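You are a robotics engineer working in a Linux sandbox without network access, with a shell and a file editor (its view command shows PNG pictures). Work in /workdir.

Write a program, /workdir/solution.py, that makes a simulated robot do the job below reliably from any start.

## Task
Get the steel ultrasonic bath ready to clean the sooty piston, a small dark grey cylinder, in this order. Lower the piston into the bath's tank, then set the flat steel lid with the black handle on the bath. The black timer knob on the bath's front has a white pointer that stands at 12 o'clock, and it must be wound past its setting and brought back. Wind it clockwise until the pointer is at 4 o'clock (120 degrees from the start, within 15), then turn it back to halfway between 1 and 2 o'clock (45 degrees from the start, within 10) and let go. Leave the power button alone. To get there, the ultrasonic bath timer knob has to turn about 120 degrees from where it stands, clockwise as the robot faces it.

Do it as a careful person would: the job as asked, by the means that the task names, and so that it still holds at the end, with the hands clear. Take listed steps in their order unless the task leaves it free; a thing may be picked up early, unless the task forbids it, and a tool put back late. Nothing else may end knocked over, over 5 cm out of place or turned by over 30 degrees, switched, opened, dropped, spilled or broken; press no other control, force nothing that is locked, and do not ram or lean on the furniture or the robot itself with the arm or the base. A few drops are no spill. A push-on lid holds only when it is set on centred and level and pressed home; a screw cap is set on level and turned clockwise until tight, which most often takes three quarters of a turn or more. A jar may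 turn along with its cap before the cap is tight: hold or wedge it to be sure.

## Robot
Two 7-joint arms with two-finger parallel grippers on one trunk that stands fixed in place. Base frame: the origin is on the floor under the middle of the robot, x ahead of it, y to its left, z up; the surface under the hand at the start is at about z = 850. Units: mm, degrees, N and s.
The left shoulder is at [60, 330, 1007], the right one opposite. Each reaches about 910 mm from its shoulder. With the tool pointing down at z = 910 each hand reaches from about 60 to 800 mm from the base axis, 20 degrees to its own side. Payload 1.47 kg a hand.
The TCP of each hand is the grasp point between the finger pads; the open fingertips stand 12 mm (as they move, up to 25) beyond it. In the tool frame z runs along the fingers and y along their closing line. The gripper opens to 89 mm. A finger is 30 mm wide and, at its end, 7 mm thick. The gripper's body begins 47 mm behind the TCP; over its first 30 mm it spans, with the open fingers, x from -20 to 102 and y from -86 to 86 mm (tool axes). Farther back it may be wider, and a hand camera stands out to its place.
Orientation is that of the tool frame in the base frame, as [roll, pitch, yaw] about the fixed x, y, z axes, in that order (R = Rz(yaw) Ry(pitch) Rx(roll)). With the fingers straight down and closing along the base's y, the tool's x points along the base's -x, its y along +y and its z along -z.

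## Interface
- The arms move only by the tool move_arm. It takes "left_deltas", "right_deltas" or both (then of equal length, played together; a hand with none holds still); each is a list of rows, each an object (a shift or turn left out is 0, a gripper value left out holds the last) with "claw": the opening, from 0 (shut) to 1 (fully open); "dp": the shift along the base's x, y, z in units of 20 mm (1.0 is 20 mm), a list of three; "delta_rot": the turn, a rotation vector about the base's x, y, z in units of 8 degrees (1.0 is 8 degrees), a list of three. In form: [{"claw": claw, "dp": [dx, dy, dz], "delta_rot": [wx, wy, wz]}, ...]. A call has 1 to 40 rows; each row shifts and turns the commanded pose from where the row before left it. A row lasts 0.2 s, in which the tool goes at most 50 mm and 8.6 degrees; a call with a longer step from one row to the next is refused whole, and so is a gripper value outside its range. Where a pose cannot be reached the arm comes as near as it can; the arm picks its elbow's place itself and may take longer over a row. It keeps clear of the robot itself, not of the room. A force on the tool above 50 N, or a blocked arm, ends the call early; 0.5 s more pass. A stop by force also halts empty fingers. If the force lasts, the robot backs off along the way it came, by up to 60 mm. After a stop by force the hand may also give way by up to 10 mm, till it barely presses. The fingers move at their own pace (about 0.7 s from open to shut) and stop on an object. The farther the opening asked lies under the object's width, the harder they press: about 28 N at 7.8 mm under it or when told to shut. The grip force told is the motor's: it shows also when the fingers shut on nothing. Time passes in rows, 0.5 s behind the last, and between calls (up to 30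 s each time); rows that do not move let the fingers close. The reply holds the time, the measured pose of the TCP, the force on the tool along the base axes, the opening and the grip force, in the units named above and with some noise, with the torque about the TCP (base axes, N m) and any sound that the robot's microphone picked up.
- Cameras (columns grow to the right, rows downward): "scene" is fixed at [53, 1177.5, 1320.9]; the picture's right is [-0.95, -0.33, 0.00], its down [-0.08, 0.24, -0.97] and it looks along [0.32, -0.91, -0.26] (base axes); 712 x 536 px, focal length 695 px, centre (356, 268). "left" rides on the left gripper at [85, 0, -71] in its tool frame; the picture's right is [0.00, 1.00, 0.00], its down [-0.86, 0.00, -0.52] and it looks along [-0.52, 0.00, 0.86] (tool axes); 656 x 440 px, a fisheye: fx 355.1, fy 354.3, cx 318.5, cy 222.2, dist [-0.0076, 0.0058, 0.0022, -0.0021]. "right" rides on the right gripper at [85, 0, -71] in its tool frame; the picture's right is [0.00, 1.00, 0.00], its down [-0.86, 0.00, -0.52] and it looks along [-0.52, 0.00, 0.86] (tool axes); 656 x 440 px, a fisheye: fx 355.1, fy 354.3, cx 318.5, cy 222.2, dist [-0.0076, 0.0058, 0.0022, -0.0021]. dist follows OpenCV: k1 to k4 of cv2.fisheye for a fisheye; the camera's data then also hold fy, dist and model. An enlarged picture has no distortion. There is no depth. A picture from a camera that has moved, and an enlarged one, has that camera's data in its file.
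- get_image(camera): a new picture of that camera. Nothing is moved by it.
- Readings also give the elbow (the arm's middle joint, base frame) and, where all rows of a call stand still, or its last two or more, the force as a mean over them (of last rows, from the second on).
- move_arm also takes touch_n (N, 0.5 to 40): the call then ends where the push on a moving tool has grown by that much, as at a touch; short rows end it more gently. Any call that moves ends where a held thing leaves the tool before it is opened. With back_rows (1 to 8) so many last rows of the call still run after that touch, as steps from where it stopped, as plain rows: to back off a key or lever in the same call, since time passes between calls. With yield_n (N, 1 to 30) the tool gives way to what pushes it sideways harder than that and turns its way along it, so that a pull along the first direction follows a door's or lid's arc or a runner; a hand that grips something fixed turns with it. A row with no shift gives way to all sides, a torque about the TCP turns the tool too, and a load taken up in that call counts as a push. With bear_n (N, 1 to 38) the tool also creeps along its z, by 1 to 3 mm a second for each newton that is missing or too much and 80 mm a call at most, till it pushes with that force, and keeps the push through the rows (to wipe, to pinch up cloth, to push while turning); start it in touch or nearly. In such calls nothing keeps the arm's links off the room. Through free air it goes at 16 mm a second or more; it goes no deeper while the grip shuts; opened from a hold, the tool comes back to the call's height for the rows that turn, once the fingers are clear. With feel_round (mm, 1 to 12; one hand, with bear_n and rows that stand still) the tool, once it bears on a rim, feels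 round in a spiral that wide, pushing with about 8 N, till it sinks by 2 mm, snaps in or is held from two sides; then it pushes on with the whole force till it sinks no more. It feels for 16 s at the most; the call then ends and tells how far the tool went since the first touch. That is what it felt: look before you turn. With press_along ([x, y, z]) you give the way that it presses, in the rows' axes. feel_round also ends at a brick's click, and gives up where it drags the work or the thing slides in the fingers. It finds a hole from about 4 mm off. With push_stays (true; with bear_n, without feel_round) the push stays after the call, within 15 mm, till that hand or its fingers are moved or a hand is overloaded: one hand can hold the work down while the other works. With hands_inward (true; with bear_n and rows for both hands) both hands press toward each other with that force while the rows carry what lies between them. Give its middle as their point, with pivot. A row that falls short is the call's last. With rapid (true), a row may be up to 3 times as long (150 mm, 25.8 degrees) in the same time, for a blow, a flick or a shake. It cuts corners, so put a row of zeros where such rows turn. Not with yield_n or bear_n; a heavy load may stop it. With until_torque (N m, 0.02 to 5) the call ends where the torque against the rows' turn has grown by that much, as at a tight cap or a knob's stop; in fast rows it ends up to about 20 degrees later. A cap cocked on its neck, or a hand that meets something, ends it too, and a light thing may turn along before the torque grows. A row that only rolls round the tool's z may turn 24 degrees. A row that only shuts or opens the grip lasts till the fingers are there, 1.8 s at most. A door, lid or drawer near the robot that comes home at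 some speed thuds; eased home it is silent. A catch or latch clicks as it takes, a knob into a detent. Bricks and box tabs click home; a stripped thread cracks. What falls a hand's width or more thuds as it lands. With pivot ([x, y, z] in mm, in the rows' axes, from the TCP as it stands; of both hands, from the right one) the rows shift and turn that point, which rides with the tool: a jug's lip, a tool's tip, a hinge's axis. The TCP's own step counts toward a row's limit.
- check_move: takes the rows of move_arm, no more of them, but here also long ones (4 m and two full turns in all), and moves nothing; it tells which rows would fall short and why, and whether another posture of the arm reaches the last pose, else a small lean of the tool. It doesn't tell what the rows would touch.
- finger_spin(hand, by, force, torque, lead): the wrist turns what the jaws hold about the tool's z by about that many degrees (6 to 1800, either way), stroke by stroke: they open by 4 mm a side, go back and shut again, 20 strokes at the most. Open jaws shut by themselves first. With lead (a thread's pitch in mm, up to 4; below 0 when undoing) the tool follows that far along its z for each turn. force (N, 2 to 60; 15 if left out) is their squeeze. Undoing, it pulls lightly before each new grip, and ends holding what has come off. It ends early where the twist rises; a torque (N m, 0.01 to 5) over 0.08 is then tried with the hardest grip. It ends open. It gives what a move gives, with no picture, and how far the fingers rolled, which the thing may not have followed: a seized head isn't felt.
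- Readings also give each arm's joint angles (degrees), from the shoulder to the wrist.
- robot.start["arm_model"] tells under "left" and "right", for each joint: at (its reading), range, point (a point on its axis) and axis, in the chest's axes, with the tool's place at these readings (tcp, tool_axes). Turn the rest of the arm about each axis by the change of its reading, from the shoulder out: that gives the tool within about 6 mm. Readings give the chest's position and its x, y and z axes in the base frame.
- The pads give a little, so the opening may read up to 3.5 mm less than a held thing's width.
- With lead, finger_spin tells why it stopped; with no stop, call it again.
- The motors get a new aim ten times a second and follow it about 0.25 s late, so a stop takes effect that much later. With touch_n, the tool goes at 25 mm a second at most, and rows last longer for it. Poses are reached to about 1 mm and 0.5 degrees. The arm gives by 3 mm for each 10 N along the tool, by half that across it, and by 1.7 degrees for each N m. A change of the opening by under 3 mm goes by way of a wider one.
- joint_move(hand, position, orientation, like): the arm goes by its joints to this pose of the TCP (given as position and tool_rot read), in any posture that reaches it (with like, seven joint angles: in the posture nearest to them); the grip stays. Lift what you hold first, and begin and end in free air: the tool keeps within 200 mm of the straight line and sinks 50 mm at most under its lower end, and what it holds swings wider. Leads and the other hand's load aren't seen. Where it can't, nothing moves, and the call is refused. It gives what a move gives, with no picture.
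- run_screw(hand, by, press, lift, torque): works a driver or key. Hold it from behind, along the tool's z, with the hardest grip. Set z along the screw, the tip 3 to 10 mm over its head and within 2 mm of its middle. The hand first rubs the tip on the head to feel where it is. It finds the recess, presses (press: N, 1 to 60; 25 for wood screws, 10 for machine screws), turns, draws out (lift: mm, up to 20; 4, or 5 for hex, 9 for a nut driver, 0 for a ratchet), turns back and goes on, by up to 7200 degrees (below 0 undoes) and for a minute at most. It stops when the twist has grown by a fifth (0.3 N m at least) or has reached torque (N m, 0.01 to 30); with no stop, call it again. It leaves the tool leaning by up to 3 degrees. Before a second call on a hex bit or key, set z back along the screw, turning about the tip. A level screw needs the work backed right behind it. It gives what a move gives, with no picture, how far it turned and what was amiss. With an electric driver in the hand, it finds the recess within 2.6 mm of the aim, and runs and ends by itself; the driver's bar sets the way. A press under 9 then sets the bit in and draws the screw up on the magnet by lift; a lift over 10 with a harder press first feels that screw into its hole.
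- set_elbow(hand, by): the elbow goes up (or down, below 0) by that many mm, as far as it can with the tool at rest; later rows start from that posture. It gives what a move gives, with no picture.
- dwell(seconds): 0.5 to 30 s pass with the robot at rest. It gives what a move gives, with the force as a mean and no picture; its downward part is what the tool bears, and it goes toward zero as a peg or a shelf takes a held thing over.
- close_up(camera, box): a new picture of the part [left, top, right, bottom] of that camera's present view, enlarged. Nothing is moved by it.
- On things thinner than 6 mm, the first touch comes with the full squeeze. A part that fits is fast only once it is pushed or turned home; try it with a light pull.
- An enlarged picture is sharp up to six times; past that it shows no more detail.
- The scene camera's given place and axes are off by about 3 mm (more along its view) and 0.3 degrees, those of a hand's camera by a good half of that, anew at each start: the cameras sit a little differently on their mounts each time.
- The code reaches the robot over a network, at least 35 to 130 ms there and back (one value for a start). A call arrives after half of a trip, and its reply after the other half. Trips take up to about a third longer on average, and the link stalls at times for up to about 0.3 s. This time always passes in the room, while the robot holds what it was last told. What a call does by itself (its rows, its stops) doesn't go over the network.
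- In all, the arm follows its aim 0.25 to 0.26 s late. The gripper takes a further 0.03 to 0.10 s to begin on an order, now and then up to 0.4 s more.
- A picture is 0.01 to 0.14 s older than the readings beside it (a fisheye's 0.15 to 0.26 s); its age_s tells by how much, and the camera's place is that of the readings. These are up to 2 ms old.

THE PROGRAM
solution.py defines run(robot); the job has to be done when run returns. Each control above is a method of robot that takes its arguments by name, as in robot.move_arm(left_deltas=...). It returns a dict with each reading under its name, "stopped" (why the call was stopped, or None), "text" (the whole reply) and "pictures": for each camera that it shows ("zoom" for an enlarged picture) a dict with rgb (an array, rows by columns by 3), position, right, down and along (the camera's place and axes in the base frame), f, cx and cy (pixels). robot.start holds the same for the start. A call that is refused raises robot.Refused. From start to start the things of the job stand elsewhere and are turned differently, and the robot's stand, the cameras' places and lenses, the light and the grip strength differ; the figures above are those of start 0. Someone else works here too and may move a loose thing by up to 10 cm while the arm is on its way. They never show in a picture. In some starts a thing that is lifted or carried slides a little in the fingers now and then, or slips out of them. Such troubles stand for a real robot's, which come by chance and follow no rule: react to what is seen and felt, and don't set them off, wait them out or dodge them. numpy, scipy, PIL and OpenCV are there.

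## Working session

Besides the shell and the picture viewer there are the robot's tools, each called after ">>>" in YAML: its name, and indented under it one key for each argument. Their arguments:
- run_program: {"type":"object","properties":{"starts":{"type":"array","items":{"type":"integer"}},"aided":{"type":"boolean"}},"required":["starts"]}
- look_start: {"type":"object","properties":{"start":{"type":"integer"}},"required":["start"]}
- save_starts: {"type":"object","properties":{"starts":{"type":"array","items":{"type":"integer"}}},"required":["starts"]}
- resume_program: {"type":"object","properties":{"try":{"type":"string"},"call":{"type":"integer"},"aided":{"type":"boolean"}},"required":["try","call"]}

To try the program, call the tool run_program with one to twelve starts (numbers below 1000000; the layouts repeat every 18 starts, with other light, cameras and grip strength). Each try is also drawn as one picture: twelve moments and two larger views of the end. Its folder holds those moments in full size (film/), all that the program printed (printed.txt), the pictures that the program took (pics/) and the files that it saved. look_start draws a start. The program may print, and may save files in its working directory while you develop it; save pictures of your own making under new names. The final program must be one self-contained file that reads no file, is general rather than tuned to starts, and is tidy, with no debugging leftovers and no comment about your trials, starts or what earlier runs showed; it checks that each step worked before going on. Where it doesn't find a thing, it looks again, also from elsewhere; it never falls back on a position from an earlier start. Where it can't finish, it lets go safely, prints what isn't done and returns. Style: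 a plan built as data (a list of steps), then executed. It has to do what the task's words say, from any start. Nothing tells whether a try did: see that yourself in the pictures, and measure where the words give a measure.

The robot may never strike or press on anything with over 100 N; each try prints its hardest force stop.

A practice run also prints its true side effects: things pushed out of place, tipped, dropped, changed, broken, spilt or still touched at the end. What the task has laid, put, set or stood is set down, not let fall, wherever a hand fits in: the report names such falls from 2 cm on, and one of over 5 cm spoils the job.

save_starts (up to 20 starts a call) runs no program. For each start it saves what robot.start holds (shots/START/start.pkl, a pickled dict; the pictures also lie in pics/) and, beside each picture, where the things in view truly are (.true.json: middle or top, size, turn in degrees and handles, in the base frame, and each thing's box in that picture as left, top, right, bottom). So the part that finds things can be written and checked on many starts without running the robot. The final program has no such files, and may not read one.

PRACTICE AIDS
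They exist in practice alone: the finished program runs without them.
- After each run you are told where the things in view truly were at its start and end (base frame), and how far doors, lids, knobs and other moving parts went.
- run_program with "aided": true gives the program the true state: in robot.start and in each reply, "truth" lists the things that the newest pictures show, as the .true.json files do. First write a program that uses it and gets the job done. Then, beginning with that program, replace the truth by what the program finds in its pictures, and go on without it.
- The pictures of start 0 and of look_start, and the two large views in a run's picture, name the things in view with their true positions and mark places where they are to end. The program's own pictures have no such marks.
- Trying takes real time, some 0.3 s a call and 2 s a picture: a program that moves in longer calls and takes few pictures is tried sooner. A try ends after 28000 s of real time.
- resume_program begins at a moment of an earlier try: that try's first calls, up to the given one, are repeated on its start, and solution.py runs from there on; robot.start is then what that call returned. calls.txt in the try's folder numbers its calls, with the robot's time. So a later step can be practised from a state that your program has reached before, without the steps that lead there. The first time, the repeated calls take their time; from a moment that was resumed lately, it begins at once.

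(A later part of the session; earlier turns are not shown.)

```bash
cd /workdir/dev; cat p1_things.py
```

```text
# ---------------------------------------------------------------- what the things look like

def pads_outline(eye):
    """The open fingers' silhouette, in the tool frame."""
    one = np.vstack([line((-12, 44.5, 11.6), (11, 44.5, 11.6), 5), line((-14.3, 44.5, 9), (-14.3, 44.5, -18), 4),
                     line((15, 52, 9), (15, 53.2, -18), 5), line((15, 46.5, 11.6), (15, 50.5, 11.6), 1)])
    return np.vstack([one, one * (1, -1, 1)])


def finger_hulls(opening):
    """Convex parts of the gripper that its own camera sees, in the tool frame."""
    tip, half = fingertip(opening), opening / 2
    parts = [box_points((-15.5, 15.5), (half - 0.5, half + 10), (tip - 37, tip + 0.5)),
             box_points((-12, 12), (half + 2, half + 24), (tip - 62, tip - 33)),
             box_points((-12, 12), (min(half, 20), half + 45), (-70, tip - 50))]
    return parts + [part * (1, -1, 1) for part in parts] + [box_points((-22, 22), (-60, 60), (-70, -45))]


def cylinder_outline(eye, radius, low, high, count):
    """The silhouette of a cylinder round the z axis."""
    aside, toward = np.hypot(eye[0], eye[1]), heading(eye)
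    if aside <= radius:
        return arc(radius, np.clip(eye[2], low, high), count)
    half = np.degrees(np.arccos(radius / aside))
    parts = []
    for height, faces_eye in ((low, eye[2] < low), (high, eye[2] > high)):
        first, last = (half, 360 - half) if faces_eye else (-half, half)
        parts.append(arc(radius, height, round(count * (last - first) / 360), toward + first, toward + last))
    flank = round(count * (high - low) / (2 * np.pi * radius) * aside / np.linalg.norm(eye))
    for side in (toward - half, toward + half):
        parts.append(carry(turn("z", side), line((radius, 0, low), (radius, 0, high), flank)))
    return np.vstack(parts)


def standing_outline(eye):
    """The piston's skirt is a little slimmer than its widest part, and its edges are rounded."""
    return cylinder_outline(eye, PISTON_RADIUS - 0.9, -PISTON_HEIGHT / 2 + 0.2, PISTON_HEIGHT / 2 - 1.2, 16)


def upended_outline(eye):
    """Upside down, the piston shows its hollow inside a thin rim."""
    body = cylinder_outline(eye, PISTON_RADIUS - 0.5, -PISTON_HEIGHT / 2 + 1.2, PISTON_HEIGHT / 2, 16)
    return np.vstack([body, arc(PISTON_RADIUS - 3.7, PISTON_HEIGHT / 2, 12)])


def outline_in(frame, outline, eye):
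    """The outline of a thing that stands at a pose within another frame."""
    return carry(frame, outline((eye - frame[:3, 3]) @ frame[:3, :3]))


def lying_outline(eye):
    return outline_in(turn("x", 90), standing_outline, eye)


PLATE = rectangle(LID_HALF, LID_THICK, 22)
BEND = carry(shift(0, 28, 12.5) @ turn("y", -90), arc(11, 0, 2, 0, 90))
HANDLE = np.vstack([line((0, -28, 23.5), (0, 28, 23.5), 3), BEND, BEND * (1, -1, 1)])


def handle_outline(eye):
    across = np.cross(np.gradient(HANDLE, axis=1), eye - HANDLE)
    across *= 3.4 / np.linalg.norm(across, axis=-1, keepdims=True)
    return np.vstack([HANDLE + across, HANDLE - across])


def lid_outline(eye):
    return np.vstack([PLATE, handle_outline(eye)])


def rim_outline(eye):
    return np.vstack([rectangle(BATH_HALF - 0.5, -1.5, 25, 8), rectangle(TANK_HALF, -1.5, 25)])


def on_front(middle, half):
    """A rectangle, high by wide, on the bath's front."""
    return carry(shift(*middle) @ turn("y", 90), rectangle(half, 0, 10, 1))


def bath_outline(eye):
    if eye[0] > -BATH_HALF[0] - 60:
        return rim_outline(eye)
    corners = [line((-BATH_HALF[0], y, -10), (-BATH_HALF[0], y, -160), 6) for y in (-BATH_HALF[1], BATH_HALF[1])]
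    front = np.vstack([on_front(DISPLAY_AT, DISPLAY_HALF), *corners])
    return np.vstack([front, rim_outline(eye)]) if eye[2] > 30 else front


def knob_outline(eye):
    """The knob's silhouette. Its frame: origin where it meets the bath, x into the bath, z along the pointer."""
    return outline_in(turn("y", -90), lambda eye: cylinder_outline(eye, KNOB_RADIUS, 0, KNOB_LENGTH, 14), eye)


def pointer_outline(eye):
    return np.vstack([line((-KNOB_LENGTH - 1, y, 4), (-KNOB_LENGTH - 1, y, 10), 6) for y in (-1.15, 1.15)])


# How the piston may rest. Its light (a range) and its tint are its tones relative to the brown bench's.
Stance = namedtuple("Stance", "outline height plan_view yaws light tint")
ROUND, OBLONG = arc(PISTON_RADIUS, PISTON_HEIGHT / 2, 12), rectangle((PISTON_RADIUS, PISTON_HEIGHT / 2), 4, 10, 0)
STANDING = Stance(standing_outline, PISTON_HEIGHT, ROUND, [0], (-0.7, 0.0), (-0.45, 0.03))
UPENDED = Stance(upended_outline, PISTON_HEIGHT, ROUND, [0], (-1.7, -0.85), (-0.16, 0.06))
LYING = Stance(lying_outline, 2 * PISTON_RADIUS, OBLONG, range(-90, 90, 10), (-0.7, 0.6), (-0.45, 0.03))


# ---------------------------------------------------------------- finding the things

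WORKSPACE = (475, 0), (525, 1000)
MOUNT_AREA = (45, 0), (105, 240)
Sighting = namedtuple("Sighting", "pose match stance")


def tone(views, pose, points):
    """The median tones at points of a thing, in each view that shows some of them."""
    samples = [view.sample(carry(pose, points.reshape(-1, 3))) for view in views]
    samples = [sample[np.isfinite(sample[:, 0])] for sample in samples]
    return np.array([np.median(sample, 0) if len(sample) else [np.nan] * 3 for sample in samples])


def contrast(views, pose, inner, outer):
    """By how much the tones at one set of points exceed those at another; zero where that isn't seen."""
    steps = tone(views, pose, inner) - tone(views, pose, outer)
    steps = steps[np.isfinite(steps[:, 0])]
    return steps.mean(0) if len(steps) else np.zeros(3)


def candidates(edges, height, views, middle, reach, yaws, count, cell=4.0):
    """Level poses near a middle at which the views' edges look most like a flat outline."""
    rim = int(np.abs(edges[..., :2]).max() * 1.5 / cell) + 2
    xs, ys = (at + cell * np.arange(-half, half + 1) for at, half in zip(middle, np.array(reach) // cell + rim))
    grid = np.stack(np.meshgrid(xs, ys, [height + edges[..., 2].mean()], indexing="ij"), -1)[:, :, 0]
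    field = np.zeros(grid.shape[:2], np.complex64)
    for view in views:
        along_x, along_y = np.nan_to_num(np.gradient(view.sample(grid), axis=(0, 1)))
        squares = (along_x + 1j * along_y) ** 2
        field += (ndimage.gaussian_filter(squares.sum(-1), 0.8)
                  / (ndimage.gaussian_filter(np.abs(squares).sum(-1), 0.8) + 0.004))
    field, scores = np.dstack([field.real, field.imag]), []
    for yaw in yaws:
        points = carry(turn("z", yaw), edges)[..., :2]
        normals = np.gradient(points, axis=1) @ (1j, -1)
        pattern = np.zeros((2 * rim + 1,) * 2, np.complex64)
        np.add.at(pattern, tuple(np.round(points / cell + rim).astype(int).T), (normals / np.abs(normals)).T ** 2)
        scores.append(cv2.matchTemplate(field, np.dstack([pattern.real, pattern.imag]), cv2.TM_CCORR))
    best, which = np.max(scores, 0), np.argmax(scores, 0)
    peaks = np.argwhere(best == ndimage.maximum_filter(best, 5))
    peaks = peaks[np.argsort(-best[tuple(peaks.T)])[:count]]
    return [placed(xs[i + rim], ys[j + rim], height, yaws[which[i, j]]) for i, j in peaks]


def best_of(fits):
    return max((found for found in fits if found), key=lambda found: found.match, default=None)


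def seek_bath(views):
    """The bath: a double rim, and under it a front with a dark display and a white button."""
    fits = []
    for pose in candidates(rim_outline(None), BENCH + BATH_HEIGHT, views, *WORKSPACE, range(-90, 90, 3), 8):
        facing = pose @ turn("z", 180 * (pose[:2, 0] @ pose[:2, 3] < 0))
        found = fit(bath_outline, facing, views, (10, 10, 0, 0, 0, 3))
        display, button = (contrast(views, found.pose, on_front(at, half), on_front(at + (0, 0, 35), (7, 14)))[LIGHT]
                           for at, half in ((DISPLAY_AT, (7, 24)), (BUTTON_AT, (2, 2))))
        if found.match > 0.6 and found.seen > 0.35 and display < -0.5 and button > 0.15:
            fits.append(found)
    return best_of(fits)


def bench_behind(view, points, bath):
    """The tones seen toward some points, leaving out those where the bath stands behind them."""
    rays = points.reshape(-1, 3) - view.position
    ground = view.position + rays * (BENCH - view.position[2]) / rays[:, 2:]
    open_bench = (np.abs((ground - bath[:3, 3]) @ bath[:3, :2]) > BATH_HALF + 3).any(1)
    tones = view.sample(ground)
    return tones[open_bench & np.isfinite(tones[:, 0])]


def piston_colours(views, pose, stance, bath):
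    """How well the colours fit a grey thing with brown bench all round it: about 0.5 if well, else less."""
    if pose[2, 3] < BENCH:
        return 0.5
    ratings = []
    ground = carry(pose, np.vstack([arc(radius, -stance.height / 2, 8) for radius in (45, 65, 85)]))
    for view, body in zip(views, tone(views, pose, arc(10, 12, 6))):
        ring = bench_behind(view, carry(pose, 1.5 * stance.outline(view.eye(pose) / 1.5)), bath)
        around = bench_behind(view, ground, bath)
        if len(ring) and len(around) and np.isfinite(body[LIGHT]):
            bench = np.median(around, 0)
            light, tint = (body - bench)[LIGHT], (body - bench)[1:]
            clutter = min(np.percentile(np.linalg.norm((ring - bench)[:, 1:], axis=1), 80), 0.25)
            ratings.append(0.9 - 2 * (np.linalg.norm(tint - stance.tint) + clutter
                                      + abs(light - np.clip(light, *stance.light))))
    return np.mean(ratings) if ratings else -1.0


def piston_near(views, pose, stance, spread):
    found = fit(stance.outline, pose, views, (spread, spread, 0, 0, 0, 2 * spread * (stance is LYING)))
    return found._replace(match=found.match * (found.seen > 0.6))


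def seek_piston(views, floor, area, rate, least):
    """The piston and its stance on a floor: where the outline's match and a further rating add up best."""
    sightings = []
    for stance in (STANDING, UPENDED, LYING):
        for pose in candidates(stance.plan_view, floor + stance.height / 2, views, *area, stance.yaws, 30, 3.0):
            if rate(views, pose, stance) > least - 1.1:
                found = piston_near(views, pose, stance, 8)
                match = found.match * found.seen + rate(views, found.pose, stance)
                sightings.append(Sighting(found.pose, match, stance))
    return best_of(sighting for sighting in sightings if sighting.match > least)


def clearest(views, pose, outline, reach):
    """The mean strength of the clearest edges within some pixels of an outline."""
    found = np.concatenate([edge_strength(view, carry(pose, outline(view.eye(pose))), reach).max(1) for view in views])
    return found[np.isfinite(found)].sum() / max(np.isfinite(found).sum(), 1)


def lid_near(views, pose):
    """A blank plate with a handle near this pose: level or, on the bench, propped up on something."""
    found = fit(lid_outline, pose, views, (8, 8, 0, 0, 0, 3))
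    if 0.3 < found.match < 0.85 and pose[2, 3] < BENCH + BATH_HEIGHT / 2:
        propped = found
        for _ in range(2):
            propped = fit(lid_outline, propped.pose, views, (8, 8, 12, 5, 5, 2), 7)
        if propped.match > found.match + 0.1 and propped.pose[2, 3] > BENCH:
            found = propped
    handle = clearest(views, found.pose, handle_outline, 1)
    plate = clearest(views, found.pose, lambda eye: rectangle(TANK_HALF, LID_THICK, 25), 5)
    return found if found.match > 0.66 and found.seen > 0.55 and handle > plate + 0.15 else None


def seek_lid(views, bath):
    """The lid, on the bench or on the bath."""
    poses = candidates(PLATE, BENCH, views, *WORKSPACE, range(-90, 90, 3), 4)
    poses += candidates(PLATE, bath[2, 3], views, bath[:2, 3], (90, 90), range(-90, 90, 3), 3)
    return best_of(lid_near(views, pose) for pose in poses)


def knob_near(view, knob, spread):
    found = fit(knob_outline, knob, [view], (0, spread, spread, 0, 0, 0))
    if found.match < 0.6 or found.seen < 0.4:
        raise Blocked("the timer knob is not to be seen where it was expected")
    return found.pose


def pointer_angle(view, knob):
    """Degrees from 12 o'clock, clockwise as the robot faces the knob."""
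    knob = knob_near(view, knob, 3)
    angles = np.arange(-60, 300, 3)
    dials = np.array([knob @ turn("x", angle) for angle in angles])
    stripes = np.array([[(-KNOB_LENGTH - 1, y, z) for z in np.linspace(4.5, 8.5, 5)] for y in (-2.6, 0, 2.6)])
    light = np.nan_to_num(view.sample(carry(dials, stripes.reshape(-1, 3)))[..., LIGHT]).reshape(-1, 3, 5)
    ridge = np.median(light[:, 1] - np.maximum(light[:, 0], light[:, 2]), axis=1)
    if ridge.max() < 0.1:
        raise Blocked("the knob's pointer cannot be made out")
    dial = fit(pointer_outline, dials[ridge.argmax()], [view], (0, 1.5, 0, 10, 0, 0), 8).pose
    twist = Rotation.from_matrix(knob[:3, :3].T @ dial[:3, :3]).as_rotvec(degrees=True)[0]
    return float(wrapped(twist - 120) + 120)
```

```bash
cd /workdir/dev; cat p2_hand.py p3_plan.py
```

```text
# ---------------------------------------------------------------- driving a hand

READY_HEIGHT = BENCH + 290


def ready_above(pose):
    return raised(pose, max(READY_HEIGHT - pose[2, 3], 0))


class Hand(Arm):
    """One arm as it is driven: its commanded pose, its readings and its camera."""

    def __init__(self, robot, name):
        super().__init__(robot.start, name)
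        self.robot, self.name = robot, name
        self.camera_error = np.zeros(3)
        self.parked = False
        self.read(robot.start)
        self.aim = self.pose

    def call(self, control, **arguments):
        try:
            return getattr(self.robot, control)(**arguments)
        except self.robot.Refused as refusal:
            raise Blocked(f"{control} was refused for the {self.name} hand: {refusal}") from None

    def read(self, reply):
        self.pose = shift(*reply[self.name + "_position"])
        self.pose[:3, :3] = Rotation.from_euler("xyz", reply[self.name + "_tool_rot"], degrees=True).as_matrix()
        self.opening = reply[self.name + "_grip_width"]
        self.squeeze = reply[self.name + "_gripper_force"]
        self.joints = np.array(reply[self.name + "_joint angles"])

    def calibrate(self, picture):
        """Measure how far the camera is from its given place, by where it sees the open fingers."""
        fingers = fit(pads_outline, self.pose, [View(picture)], (6, 6, 6, 0, 0, 0), 7)
        if fingers.match > 0.6:
            self.camera_error = (self.pose[:3, 3] - fingers.pose[:3, 3]) @ self.pose[:3, :3]

    def view(self, picture=None, held=()):
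        """What the camera sees past the fingers and past what they hold."""
        picture = picture or self.call("get_image", camera=self.name)["pictures"][self.name]
        hidden = [carry(self.pose, part) for part in (*finger_hulls(self.opening), *held)]
        return View(picture, self.pose[:3, :3] @ self.camera_error, hidden)

    def rows(self, route, step, step_degrees):
        poses = [self.aim] + subdivided([self.aim, *route], step, step_degrees)
        steps = (difference(*pair) for pair in zip(poses, poses[1:]))
        return [{"dp": (move / 20).tolist(), "delta_rot": (spin / 8).tolist()} for move, spin in steps]

    def play(self, rows, **options):
        """Run rows; return why they were stopped, or None."""
        self.parked = False
        for first in range(0, len(rows), 40):
            reply = self.call("move_arm", **{self.name + "_deltas": rows[first:first + 40]}, **options)
            self.read(reply)
            if reply["stopped"]:
                self.aim = self.pose
                if "left the tool" in reply["stopped"]:
                    raise Trouble(f"it slipped out of the {self.name} hand")
                return reply["stopped"]
        return None

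    def arrive(self, goal):
        """Put a part of each miss down to the commanded pose, so that no error builds up over many calls."""
        self.aim = shift(*0.3 * (self.pose - goal)[:3, 3]) @ goal

    def move(self, *route, step=40.0, step_degrees=8.0):
        """Go through free air and come to rest at the route's end."""
        stopped = self.play(self.rows(route, step, step_degrees) + [{}, {}])
        if stopped:
            raise Blocked(f"the {self.name} hand was stopped: {stopped}")
        self.arrive(route[-1])
        miss, twist = map(np.linalg.norm, difference(self.pose, route[-1]))
        if miss > 8 or twist > 4:
            self.aim = self.pose
            raise Blocked(f"the {self.name} hand fell short by {miss:.0f} mm and {twist:.0f} degrees")

    def feel(self, *route, force=5.0, step=4.0):
        """Go slowly along a route; tell whether a touch ended it."""
        if self.play(self.rows(route, step, 3.0), touch_n=force):
            return True
        self.arrive(route[-1])
        return False

    def distance_to(self, pose):
        return np.linalg.norm(pose[:3, 3] - self.pose[:3, 3])

    def grip(self, opening):
        self.play([{"claw": opening / FULL_OPENING}])

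    def holds(self, width, within=4.0):
        return abs(self.opening - width) < within

    def rest(self, seconds=0.5):
        self.read(self.call("dwell", seconds=seconds))

    def can_drive(self, route):
        reply = self.call("check_move", **{self.name + "_deltas": self.rows(route, 1000, 90)})
        return "would fall short" not in reply["text"]

    def swing_to(self, pose, joints):
        """Go to a pose in free air, in the posture nearest to the joint angles given."""
        angles = Rotation.from_matrix(pose[:3, :3]).as_euler("xyz", degrees=True)
        reply = self.call("joint_move", hand=self.name, position=pose[:3, 3].tolist(),
                          orientation=angles.tolist(), like=joints.tolist())
        self.parked = False
        self.read(reply)
        self.aim = self.pose
        if reply["stopped"]:
            raise Blocked(f"the {self.name} arm was stopped: {reply['stopped']}")

    def withdraw(self):
        """Back out along the fingers, then go up and toward the shoulder, to where the air is free."""
        rise = READY_HEIGHT - self.aim[2, 3]
        if rise > 5:
            out = backed(self.aim, min(rise, 140))
            reach = out[:2, 3] - self.shoulder[:2]
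            self.move(out, shift(*reach * min(480 / np.linalg.norm(reach) - 1, 0)) @ ready_above(out), step=25)

    def outlook(self, point, stand_off):
        """A pose high over the bench from which the camera sees a point clear of the fingers."""
        reach = np.linalg.norm(point[:2] - self.shoulder[:2])
        out, height = np.clip(reach - stand_off, 280, 470), BENCH + 370
        lean = np.clip(heading((height + 90 - point[2], reach - out - 55)) + 18, 0, 55)
        return placed(*self.shoulder[:2], height, self.bearing(point)) @ shift(out) @ downward(lean)

    def park(self):
        """Draw the hand back beside the robot, out of the other one's way."""
        if self.parked:
            return
        side = np.sign(self.shoulder[1])
        inward, outward = (self.shoulder[:2] + offset for offset in ((300, -60 * side), (110, 300 * side)))
        yaw = heading(self.pose[:2, 0]) - self.bearing(self.pose[:3, 3])
        if abs(self.joints[6]) > 100 or self.pose[2, 2] > -0.95:
            yaw = 0.0
        route = [placed(*spot, BENCH + 300, self.bearing(spot) + yaw) @ downward() for spot in (inward, outward)]
        joints, _ = self.follow([route])
        self.swing_to(route[0], joints[0])
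        self.move(route[1], step=50)
        self.parked = True


# ---------------------------------------------------------------- choosing grasps

# A way to handle a thing. Its route is a function of the bath's pose and the thing's, so that
# it can be laid anew after each closer look.
Way = namedtuple("Way", "hand kind route width clearance cost")
PistonRoute = namedtuple("PistonRoute", "ready hover take lift front over inside put away")
MovingRoute = namedtuple("MovingRoute", "ready hover take lift front put")
LidRoute = namedtuple("LidRoute", "ready hover take clear lift front over low put out look")
KnobRoute = namedtuple("KnobRoute", "ready look take back forth")

PISTON_ROOM, PISTON_RELEASE = 26.0, 14.0
HANDLE_OPENING = 24.0
KNOB_OPENING = 2 * KNOB_RADIUS + 12
STROKE = 44.0


def gap_to_bath(bath, poses, points):
    return bath_gap(carry(np.linalg.inv(bath) @ np.array(poses), points)).min()


def gap_to_bench_edge(take, points):
    """For a grasp below the bench: how far the hand, coming and going, stays on the robot's side of it."""
    if take[2, 3] > BENCH:
        return np.inf
    swept = carry(np.array([take, backed(take, 60)]), points)
    return MOUNT_FRONT - swept[swept[..., 2] < BENCH + 10, 0].max()


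def ranked(ways, bath, thing, blocked):
    """The ways that the arms can follow, best first, each with the joints to begin it with."""
    rated = []
    for name in HANDS:
        own = [way for way in ways if way.hand.name == name and way.clearance > 2]
        if not own:
            continue
        for way, joints, margin in zip(own, *own[0].hand.follow([list(way.route(bath, thing)) for way in own])):
            if margin > 2:
                score = np.sqrt(min(margin / 25, 1)) + np.sqrt(min(way.clearance / 12, 1))
                rated.append((score - way.cost - 0.5 * blocked[name, way.kind], way, joints))
    return [(way, joints) for _, way, joints in sorted(rated, key=lambda entry: -entry[0])]


def tank_spot(bath, hand, grasp, width, height):
    """Where on the tank's floor the piston, held by this grasp, leaves the most room, and that room."""
    points = carry(grasp, hand_points(width + PISTON_RELEASE))
    facing = wrapped(hand.bearing(bath[:3, 3]) - heading(bath[:3, 0]))
    spots = np.array([placed(x, y, height / 2 - TANK_DEPTH, yaw) for x, y, yaw in product(
        range(14, 37, 2), (-15, 0, 15), (0, facing / 2, facing, facing * 1.5))])
    behind = PISTON_RADIUS if PISTON_HEIGHT in (width, height) else PISTON_HEIGHT / 2
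    room = np.minimum(bath_gap(carry(spots, points)).min(1), TANK_HALF[0] - behind - spots[:, 0, 3])
    reach = np.linalg.norm((bath @ spots)[:, :2, 3] - hand.shoulder[:2], axis=1)
    best = np.argmax(room - 0.02 * reach - 0.05 * np.abs(spots[:, 1, 3]))
    return spots[best], room[best]


def piston_route(yaw, grasp, spot, bath, piston):
    take, put = piston @ turn("z", yaw) @ grasp, bath @ spot @ grasp
    over, facing = PISTON_HEIGHT / 2 + 25, heading(spot[:3, 0])
    front = bath @ placed(-150, 0, over, facing) @ grasp
    return PistonRoute(
        ready=ready_above(take), hover=raised(take, 110), take=take,
        lift=raised(take, bath[2, 3] + over - piston[2, 3]), front=front,
        over=bath @ placed(-12, spot[1, 3], over, facing) @ turn("y", -6) @ grasp,
        inside=backed(put, 40), put=put, away=ready_above(front))


def piston_grips(hand, piston, stance):
    """For each width that the piston offers, the hand's headings in the piston's frame."""
    if stance is LYING:
        return {PISTON_HEIGHT: [0, 180], 2 * PISTON_RADIUS: [-90, 90]}
    ahead = hand.bearing(piston[:3, 3]) - heading(piston[:3, 0])
    return {2 * PISTON_RADIUS: [ahead + aside for aside in (0, -45, 45, -90, 90, -135, 135)]}


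def piston_ways(hands, bath, piston, stance):
    """Grasps from above, leaning so far that the hand's camera stays off the rim."""
    ways = []
    for hand, (lean, depth) in product(hands, ((13, 25), (17, 24), (21, 21), (21, 24), (24, 18))):
        grasp = shift(z=stance.height / 2 - depth) @ downward(lean) @ shift(lean / 2.2, 0, -fingertip(40))
        for width, yaws in piston_grips(hand, piston, stance).items():
            if stance is LYING and width < PISTON_HEIGHT and depth <= PISTON_RADIUS + 3:
                continue
            spot, room = tank_spot(bath, hand, grasp, width, stance.height)
            points = hand_points(width + PISTON_ROOM)
            for number, yaw in enumerate(yaws):
                route = partial(piston_route, yaw, grasp, spot)
                take = route(bath, piston).take
                aside = wrapped(heading(take[:2, 0]) - hand.bearing(piston[:3, 3]))
                beside_bath = carry(np.linalg.inv(bath) @ take, points)[:, 0].max() > -BATH_HALF[0] - 15
                gap = min(gap_to_bath(bath, [take], points) / 2, gap_to_bench_edge(take, points))
                ways.append(Way(hand, ("piston", width, number), route, width, clearance=min(room, gap),
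                                cost=lean / 100 + abs(aside) / 900 + 0.5 * beside_bath))
    return ways


def moving_route(grasp, spot, rise, bath, piston):
    take = piston @ grasp
    put = shift(*(spot - piston)[:3, 3]) @ take
    lift = raised(take, put[2, 3] + rise - take[2, 3])
    return MovingRoute(ready_above(take), raised(take, 110), take, lift, raised(put, rise), put)


def moving_ways(hands, bath, piston, stance, first_place):
    """Grasps for drawing the piston low from the bath's wall, or else for carrying it back to its first place."""
    spot, rise = first_place, 200
    if within(piston, bath, BATH_HALF + 100):
        spot, rise = bath @ shift(-BATH_HALF[0] - 115, np.clip((np.linalg.inv(bath) @ piston)[1, 3], -60, 0)), 8
    spot, ways = shift(*spot[:2, 3], BENCH + stance.height / 2), []
    for hand, lean in product(hands, (0, 15, 25, 35, 45)):
        for width, yaws in piston_grips(hand, piston, stance).items():
            points = hand_points(width + PISTON_ROOM)
            for number, yaw in enumerate(yaws):
                grasp = turn("z", yaw) @ downward(lean) @ shift(z=6 - fingertip(width))
                route = partial(moving_route, grasp, spot, rise)
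                poses = route(bath, piston)
                gap = gap_to_bath(bath, [poses.take, poses.hover, poses.put], points) / 1.5
                ways.append(Way(hand, ("moving", width, number), route, width,
                                clearance=min(gap, gap_to_bench_edge(poses.take, points)),
                                cost=(lean if piston[2, 3] > BENCH else -lean) / 200))
    return ways


def lid_grasp(side, tip, lean):
    """The deepest grasp of the handle that keeps the fingers off the plate, in the lid's frame."""
    grasp = shift(z=BAR_HEIGHT) @ turn("y", -tip) @ turn("z", side) @ downward(lean)
    lowest = carry(grasp, finger_points(HANDLE_OPENING))[:, 2].min()
    return grasp @ shift(z=(LID_THICK + 3.5 - lowest) / grasp[2, 2])


def lid_route(flip, grasp, shoulders, bath, lid):
    """The lid comes in from the front and a little from the left, and is centred just over the rim."""
    take = lid @ turn("z", flip) @ grasp
    hover, put = backed(take, 110) @ shift(25), bath @ grasp
    ending = raised(put, 8), put, backed(put, 40), bath @ shift(-110, 0, 115) @ grasp @ shift(25)
    if lid[2, 3] > bath[2, 3] - 20:
        return LidRoute(ready_above(hover), hover, take, *[raised(take, 8)] * 4, *ending)
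    away = min((lid[:2, 3] - shoulder[:2] for shoulder in shoulders), key=np.linalg.norm)
    away *= max(340 / np.linalg.norm(away) - 1, 0)
    level = placed(*(lid[:2, 3] + away), bath[2, 3] + 30, heading(lid[:3, 0]) + flip)
    return LidRoute(ready_above(hover), hover, take, raised(take, 25), level @ grasp,
                    bath @ shift(-210, 25, 30) @ grasp, bath @ shift(0, 25, 30) @ grasp, *ending)


def lid_ways(hands, bath, lid):
    ways = []
    slants = (0, 0), (14, 0), (24, 0), (24, 12), (24, -12), (32, 0), (32, 12), (32, -12)
    for hand, flip, side, (tip, lean) in product(hands, (0, 180), (-90, 90), slants):
        route = partial(lid_route, flip, lid_grasp(side, tip, lean), [other.shoulder for other in hands])
        poses = route(bath, lid)
        swing = abs(wrapped(heading(lid[:3, 0]) + flip - heading(bath[:3, 0])))
        if swing < 45 or lid[2, 3] < bath[2, 3] - 20:
            gap = min(gap_to_bath(bath, [poses.hover], hand_points(FULL_OPENING)),
                      gap_to_bath(bath, [poses.take], hand_points(HANDLE_OPENING)))
            ways.append(Way(hand, ("lid", flip, side), route, BAR_WIDTH,
                            clearance=gap, cost=tip / 100 + abs(lean) / 100 + swing / 900))
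    return ways


def knob_route(pitch, bath, knob):
    """The fingers come slanting from above; the camera, under them, faces the pointer."""
    grasp = downward(90 - pitch) @ turn("z", 180)
    fingers = carry(grasp, finger_points(2 * KNOB_RADIUS))
    grasp = shift(-3.5 - fingers[:, 0].max(), 0, -18 - fingers[:, 2].min()) @ grasp
    return KnobRoute(
        ready=ready_above(knob @ shift(-100) @ grasp), look=knob @ shift(-45) @ grasp, take=knob @ grasp,
        back=knob @ turn("x", -STROKE / 2) @ grasp, forth=knob @ turn("x", STROKE / 2) @ grasp)


def knob_ways(hands):
    return [Way(hand, ("knob", pitch), partial(knob_route, pitch), 2 * KNOB_RADIUS, 12, (pitch - 45) / 200)
            for hand, pitch in product(hands, (45, 52, 59, 66))]
```

```bash
cd /workdir/dev; cat p4_job.py
```

```text
# ---------------------------------------------------------------- the steps

BENCH_PARTS = [(620, 0), (330, 300), (330, -300), (600, 450), (600, -450), (250, 650), (250, -650)]


class Job:
    """What is known about the things, and the steps that handle them."""

    def __init__(self, robot):
        self.hands = [Hand(robot, name) for name in HANDS]
        for hand in self.hands:
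            hand.calibrate(robot.start["pictures"][hand.name])
        self.views = [hand.view(robot.start["pictures"][hand.name]) for hand in self.hands]
        self.bath = self.thing = self.stance = None
        self.way = self.first_place = self.last_known = self.tank_view = None
        self.carrying = False
        self.blocked = Counter()
        self.mistaken = []

    @property
    def route(self):
        return self.way.route(self.bath, self.thing)

    def make_room_for(self, hand):
        for other in self.hands:
            if other is not hand:
                other.park()

    def begin(self, ways):
        """Choose a way of handling the thing and bring its hand to where it starts."""
        self.way = None
        for way, joints in ranked(ways, self.bath, self.thing, self.blocked)[:8]:
            route = way.route(self.bath, self.thing)
            self.make_room_for(way.hand)
            try:
                way.hand.swing_to(route.ready, joints)
            except Blocked:
                continue
            if way.hand.can_drive(route):
                self.way = way
                return way.hand
        raise Trouble("neither hand has a way to it")

    def outlooks(self, places, stand_off):
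        """The latest wide views; then new ones, of the places given and of every part of the bench."""
        if self.views:
            yield self.views
        parts = [shift(x, y, BENCH) for x, y in BENCH_PARTS]
        if places:
            parts.sort(key=partial(apart, places[0]))
        for place in places + parts:
            point = place[:3, 3]
            for hand in sorted(self.hands, key=lambda hand: np.linalg.norm(point - hand.shoulder) + 120 * hand.parked):
                pose = hand.outlook(point, stand_off)
                try:
                    self.make_room_for(hand)
                    hand.swing_to(pose, hand.follow([[pose]])[0][0])
                except Blocked:
                    continue
                hand.rest()
                self.views = [hand.view()]
                yield self.views
                break

    def search(self, seek, *places, stand_off=60, sure=0.0):
        """Look about till something is found that matches well enough to be sure; else take the best."""
        best = None
        for views in self.outlooks([place for place in places if place is not None], stand_off):
            best = best_of([best, seek(views)])
            if best and best.match > sure:
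                break
        if not best:
            raise Trouble("it is not to be seen from any side")
        return best

    def find_bath(self):
        self.bath = self.search(seek_bath, self.bath, stand_off=350).pose

    def measure_bath(self, view):
        """Measure the bath's place anew in a close view from above."""
        found = fit(bath_outline, self.bath, [view], (8, 8, 0, 0, 0, 3))
        if found.match < 0.6 or found.seen < 0.4:
            raise Trouble("the bath is not where it was seen")
        self.bath = found.pose

    def rate_outside(self, views, pose, stance):
        """What speaks for the piston being here, before the bath: its colours, and nearness to where it last was."""
        if within(pose, self.bath, BATH_HALF + 14) or (pose - self.bath)[:3, 3] @ self.bath[:3, 0] > 0:
            return -1.0
        near = 0.0 if self.last_known is None else np.clip(1.5 - apart(pose, self.last_known) / 200, 0, 1)
        doubt = sum(apart(pose, spot) < 30 for spot in self.mistaken)
        return piston_colours(views, pose, stance, self.bath) + 0.15 * (near - doubt)

    def rate_in_tank(self, views, pose, stance):
        return 0.15 * (apart(pose, self.last_known) < 30) if within(pose, self.bath, TANK_HALF - 12) else -1.0

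    def seek_outside(self, views):
        floors = [(BENCH, WORKSPACE)]
        if all(view.position[0] < MOUNT_FRONT for view in views):
            floors.append((MOUNT, MOUNT_AREA))
        return best_of(seek_piston(views, *floor, self.rate_outside, 0.95) for floor in floors)

    def find_piston(self):
        places = [] if self.last_known is None else [self.last_known, shift(*MOUNT_AREA[0], MOUNT)]
        self.thing, _, self.stance = self.search(self.seek_outside, *places, sure=1.15)
        if self.last_known is None:
            self.last_known = self.first_place = self.thing

    def sight_piston(self, spread, least, by_colour):
        views = [self.way.hand.view()]
        found = piston_near(views, self.thing, self.stance, spread)
        if found.match + by_colour * min(piston_colours(views, found.pose, self.stance, self.bath), 0.45) < least:
            self.mistaken.append(self.thing)
            raise Trouble("the piston is not where it was seen")
        self.thing = self.last_known = found.pose

    def close_on_thing(self):
        hand = self.way.hand
        hand.grip(0)
        hand.rest()
        if not hand.holds(self.way.width):
            raise Trouble(f"the fingers closed to {hand.opening:.0f} mm, not to {self.way.width:.0f}")

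    def carry_on(self, *route, **pace):
        self.way.hand.move(*route, **pace)
        if not self.way.hand.holds(self.way.width):
            raise Trouble("it is no longer held as it was taken")

    def take_piston(self):
        hand = self.way.hand
        hand.grip(self.way.width + PISTON_ROOM)
        if hand.feel(self.route.hover, step=5):
            raise Blocked("the hand met something above the piston")
        self.sight_piston(10, 0.88, by_colour=True)
        if hand.feel(raised(self.route.take, 40), self.route.take, step=5):
            raise Blocked("the fingers met something beside the piston")
        self.sight_piston(6, 0.45, by_colour=False)
        if hand.distance_to(self.route.take) > 3:
            hand.move(self.route.take, step=5)
        self.close_on_thing()
        self.carrying = True
        self.carry_on(self.route.lift, step=30)

    def set_piston_down(self, approach, put):
        """Lower the piston till it rests where it is meant to, and let go."""
        hand = self.way.hand
        touched = hand.feel(*approach, step=5) or hand.feel(put, raised(put, -10), force=3, step=1.5)
        if not touched or hand.distance_to(put) > 18:
            raise Blocked("the piston did not come to rest where it should")
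        hand.grip(self.way.width + PISTON_RELEASE)
        self.carrying, self.last_known = False, hand.pose @ np.linalg.inv(self.route.take) @ self.thing

    def move_piston(self):
        """Take the piston, set it down in the open and find it there."""
        self.begin(moving_ways(self.hands, self.bath, self.thing, self.stance, self.first_place))
        self.take_piston()
        hand, route = self.way.hand, self.route
        hand.feel(route.front, step=5)
        below = raised(hand.aim, route.put[2, 3] - hand.aim[2, 3])
        self.set_piston_down([raised(below, 8)], below)
        hand.move(ready_above(hand.aim))
        hand.grip(FULL_OPENING)
        self.views = []
        self.find_piston()

    def reach_for_piston(self):
        """Bring a hand over the piston; where none can take it from there into the tank, move it first."""
        try:
            self.begin(piston_ways(self.hands, self.bath, self.thing, self.stance))
        except Trouble:
            self.mistaken.append(self.thing)
            self.move_piston()
            self.begin(piston_ways(self.hands, self.bath, self.thing, self.stance))

    def lower_piston(self):
        hand, route = self.way.hand, self.route
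        self.carry_on(route.front, route.over, step=30)
        piston = box_points((-25, 25), (-25, 25), (-30, 25))
        self.measure_bath(hand.view(held=[carry(np.linalg.inv(route.take) @ self.thing, piston)]))
        route = self.route
        self.set_piston_down([route.over, route.inside, backed(route.put, 8)], route.put)
        hand.move(backed(hand.aim, 40), route.over, step=15)
        hand.grip(FULL_OPENING)

    def look_into_tank(self):
        hand, route = self.way.hand, self.route
        if hand.distance_to(route.over) > 10:
            hand.move(route.away, route.over)
        self.tank_view = hand.view()
        hand.move(route.away)
        self.measure_bath(self.tank_view)

    def check_piston(self):
        tank = self.bath[:2, 3], (120, 120)
        if not seek_piston([self.tank_view], self.bath[2, 3] - TANK_DEPTH, tank, self.rate_in_tank, 0.58):
            raise Trouble("the piston is not to be seen in the tank")
        self.last_known = None

    def find_lid(self):
        before_bath = self.bath @ shift(-250, 0, -BATH_HEIGHT)
        self.thing = self.last_known = self.search(
            partial(seek_lid, bath=self.bath), self.last_known, before_bath, self.bath).pose

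    def pick_lid(self):
        hand = self.begin(lid_ways(self.hands, self.bath, self.thing))
        hand.move(self.route.hover)
        found = seek_lid([hand.view()], self.bath)
        if not found or apart(found.pose, self.thing) > 20:
            raise Trouble("the lid is not where it was seen")
        turned = abs(wrapped(heading(found.pose[:, 0]) - heading(self.thing[:, 0]))) > 90
        self.thing = found.pose @ turn("z", 180 * turned)
        take = self.route.take
        hand.grip(HANDLE_OPENING)
        hand.move(backed(take, 40))
        if hand.feel(take):
            if hand.distance_to(take) > 8:
                raise Blocked("the fingers met something before they were round the handle")
            hand.move(backed(hand.aim, 3))
        if fit(lid_outline, self.thing, [hand.view()], (6, 6, 6, 0, 0, 2)).match < 0.5:
            raise Trouble("the lid is not under the fingers")
        self.close_on_thing()
        self.carrying = True
        self.carry_on(self.route.clear, step=10)

    def levelled_route(self):
        """The lid's route, made up for any turn that the lid has taken between the fingers."""
        hand, route = self.way.hand, self.route
        outline = partial(outline_in, np.linalg.inv(route.put) @ self.bath, lid_outline)
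        found = fit(outline, hand.pose, [hand.view()], (4, 2, 5, 1, 18, 1), 8)
        if found.match > 0.6 and np.linalg.norm(difference(hand.pose, found.pose)[1]) > 3:
            slide = np.linalg.inv(found.pose) @ hand.pose
            levelled = {name: getattr(route, name) @ slide for name in ("front", "over", "low", "put")}
            if hand.can_drive(levelled.values()):
                return route._replace(**levelled)
        return route

    def set_lid(self):
        hand = self.way.hand
        self.carry_on(self.route.lift, self.route.front, step=25, step_degrees=6)
        route = self.levelled_route()
        self.carry_on(route.front, route.over, step=25, step_degrees=6)
        low = route.low
        if hand.feel(raised(route.over, low[2, 3] - route.over[2, 3]), force=4):
            hand.move(raised(hand.aim, 8))
            low = raised(low, hand.aim[2, 3] - low[2, 3])
        if hand.feel(low, force=3):
            raise Blocked("the lid met something over the bath")
        if not hand.feel(raised(route.put, -10), step=1.5) or hand.pose[2, 3] > route.put[2, 3] + 22:
            raise Blocked("the lid did not come to rest on the rim")
        hand.grip(HANDLE_OPENING)
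        self.carrying = False
        self.last_known = self.bath
        hand.move(backed(hand.aim, 40), step=15)
        hand.move(route.look, step=25)
        hand.grip(FULL_OPENING)

    def check_lid(self):
        found = seek_lid([self.way.hand.view()], self.bath)
        if not found:
            raise Trouble("the lid is not to be seen on the bath")
        self.last_known = found.pose
        miss = np.linalg.norm((found.pose - self.bath)[:3, 3])
        twist = abs(wrapped(heading(found.pose[:, 0]) - heading(self.bath[:, 0]), 180))
        if miss > 9 or twist > 4:
            raise Trouble(f"the lid is off by {miss:.0f} mm and {twist:.0f} degrees")

    def face_knob(self):
        self.thing = self.bath @ shift(*KNOB_AT)
        hand = self.begin(knob_ways(self.hands))
        hand.move(self.route.look)
        self.thing = knob_near(hand.view(), self.thing, 7)
        hand.grip(KNOB_OPENING)

    def reach_round_knob(self):
        hand = self.way.hand
        if hand.feel(self.route.take):
            short = hand.distance_to(self.route.take)
            if short > 5:
                raise Blocked("the fingers met something before they were round the knob")
            self.thing = self.thing @ shift(-short - 2.5)
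            hand.move(self.route.take)

    def roll_round_knob(self, angle):
        hand, knob = self.way.hand, self.thing
        grasp = np.linalg.inv(knob) @ self.route.take
        now = Rotation.from_matrix((np.linalg.inv(knob) @ hand.aim @ np.linalg.inv(grasp))[:3, :3])
        angles = np.linspace(now.as_rotvec(degrees=True)[0], angle, 2 + int(STROKE / 4))[1:]
        hand.move(*(knob @ turn("x", part) @ grasp for part in angles))

    def stroke_knob(self, angle):
        hand = self.way.hand
        self.reach_round_knob()
        self.roll_round_knob(-angle / 2)
        self.close_on_thing()
        self.roll_round_knob(angle / 2)
        hand.grip(KNOB_OPENING)
        self.roll_round_knob(0)
        hand.move(self.route.look, step=10)

    def turn_knob(self, target):
        """Turn in short strokes and read the pointer after each, since a detent may draw the freed knob on."""
        for strokes_left in range(6, -1, -1):
            missing = target - pointer_angle(self.way.hand.view(), self.thing)
            if abs(missing) < (4 if strokes_left else 7):
                return
            if not strokes_left:
                raise Trouble(f"the pointer stayed {abs(missing):.0f} degrees from its mark")
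            self.stroke_knob(np.clip(missing, -STROKE, STROKE))

    def leave_knob(self):
        self.way.hand.move(self.route.ready)
        self.way.hand.grip(FULL_OPENING)

    def put_back(self):
        """Set what is held down where it was taken from, or else right below."""
        hand, route = self.way.hand, self.route
        try:
            hand.withdraw()
            over_bath = hand.distance_to(self.bath) < np.linalg.norm((ready_above(route.front) - self.bath)[:3, 3])
            hand.move(*[route.front] * int(over_bath), route.lift, raised(route.take, 25), step=25)
        except Blocked as trouble:
            print(f"On the way back: {trouble}.")
        hand.feel(raised(hand.aim, min(BENCH, route.take[2, 3] - 10) - hand.aim[2, 3]), force=4, step=5)

    def get_clear(self, trouble):
        """After a trouble: let go safely and bring the working hand up into free air."""
        self.views = []
        if self.way is None:
            return
        hand = self.way.hand
        self.blocked[hand.name, self.way.kind] += isinstance(trouble, Blocked)
        try:
            hand.rest()
            if self.carrying and hand.opening < 3:
                self.last_known = shift(*hand.pose[:2, 3], BENCH)
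            elif self.carrying:
                self.put_back()
        except Trouble as further:
            print(f"While putting it back: {further}.")
        self.carrying = False
        try:
            if hand.squeeze > 3:
                hand.grip(min(max(hand.opening, self.way.width) + 12, FULL_OPENING))
            hand.withdraw()
            hand.grip(FULL_OPENING)
        except Trouble as further:
            print(f"While getting clear: {further}.")


# ---------------------------------------------------------------- the plan

Step = namedtuple("Step", "name action back_to")
WOUND, SETTING = 120.0, 45.0
TRIES = 7

PLAN = [
    Step("find the bath", Job.find_bath, "find the bath"),
    Step("find the piston", Job.find_piston, "find the piston"),
    Step("reach for the piston", Job.reach_for_piston, "find the piston"),
    Step("pick up the piston", Job.take_piston, "find the piston"),
    Step("lower the piston into the tank", Job.lower_piston, "look into the tank"),
    Step("look into the tank", Job.look_into_tank, "find the bath"),
    Step("see the piston in the tank", Job.check_piston, "find the piston"),
    Step("find the lid", Job.find_lid, "find the lid"),
    Step("pick up the lid", Job.pick_lid, "find the lid"),
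    Step("set the lid on the bath", Job.set_lid, "see the lid square on the bath"),
    Step("see the lid square on the bath", Job.check_lid, "find the lid"),
    Step("face the timer knob", Job.face_knob, "face the timer knob"),
    Step("wind the knob to 4 o'clock", partial(Job.turn_knob, target=WOUND), "face the timer knob"),
    Step("turn the knob back to its setting", partial(Job.turn_knob, target=SETTING), "face the timer knob"),
    Step("take the hand away", Job.leave_knob, "take the hand away"),
]


def run(robot):
    job = Job(robot)
    names = [step.name for step in PLAN]
    failures, index = Counter(), 0
    while index < len(PLAN):
        step = PLAN[index]
        try:
            step.action(job)
            index += 1
        except Trouble as trouble:
            print(f"Could not {step.name}: {trouble}.")
            job.get_clear(trouble)
            failures[step.name] += 1
            index = names.index(step.back_to)
            if failures[step.name] >= TRIES:
                print("Not done: " + "; ".join(names[index:]) + ".")
                return
    print("Done: the piston is in the tank, the lid is on and the timer is set.")
```

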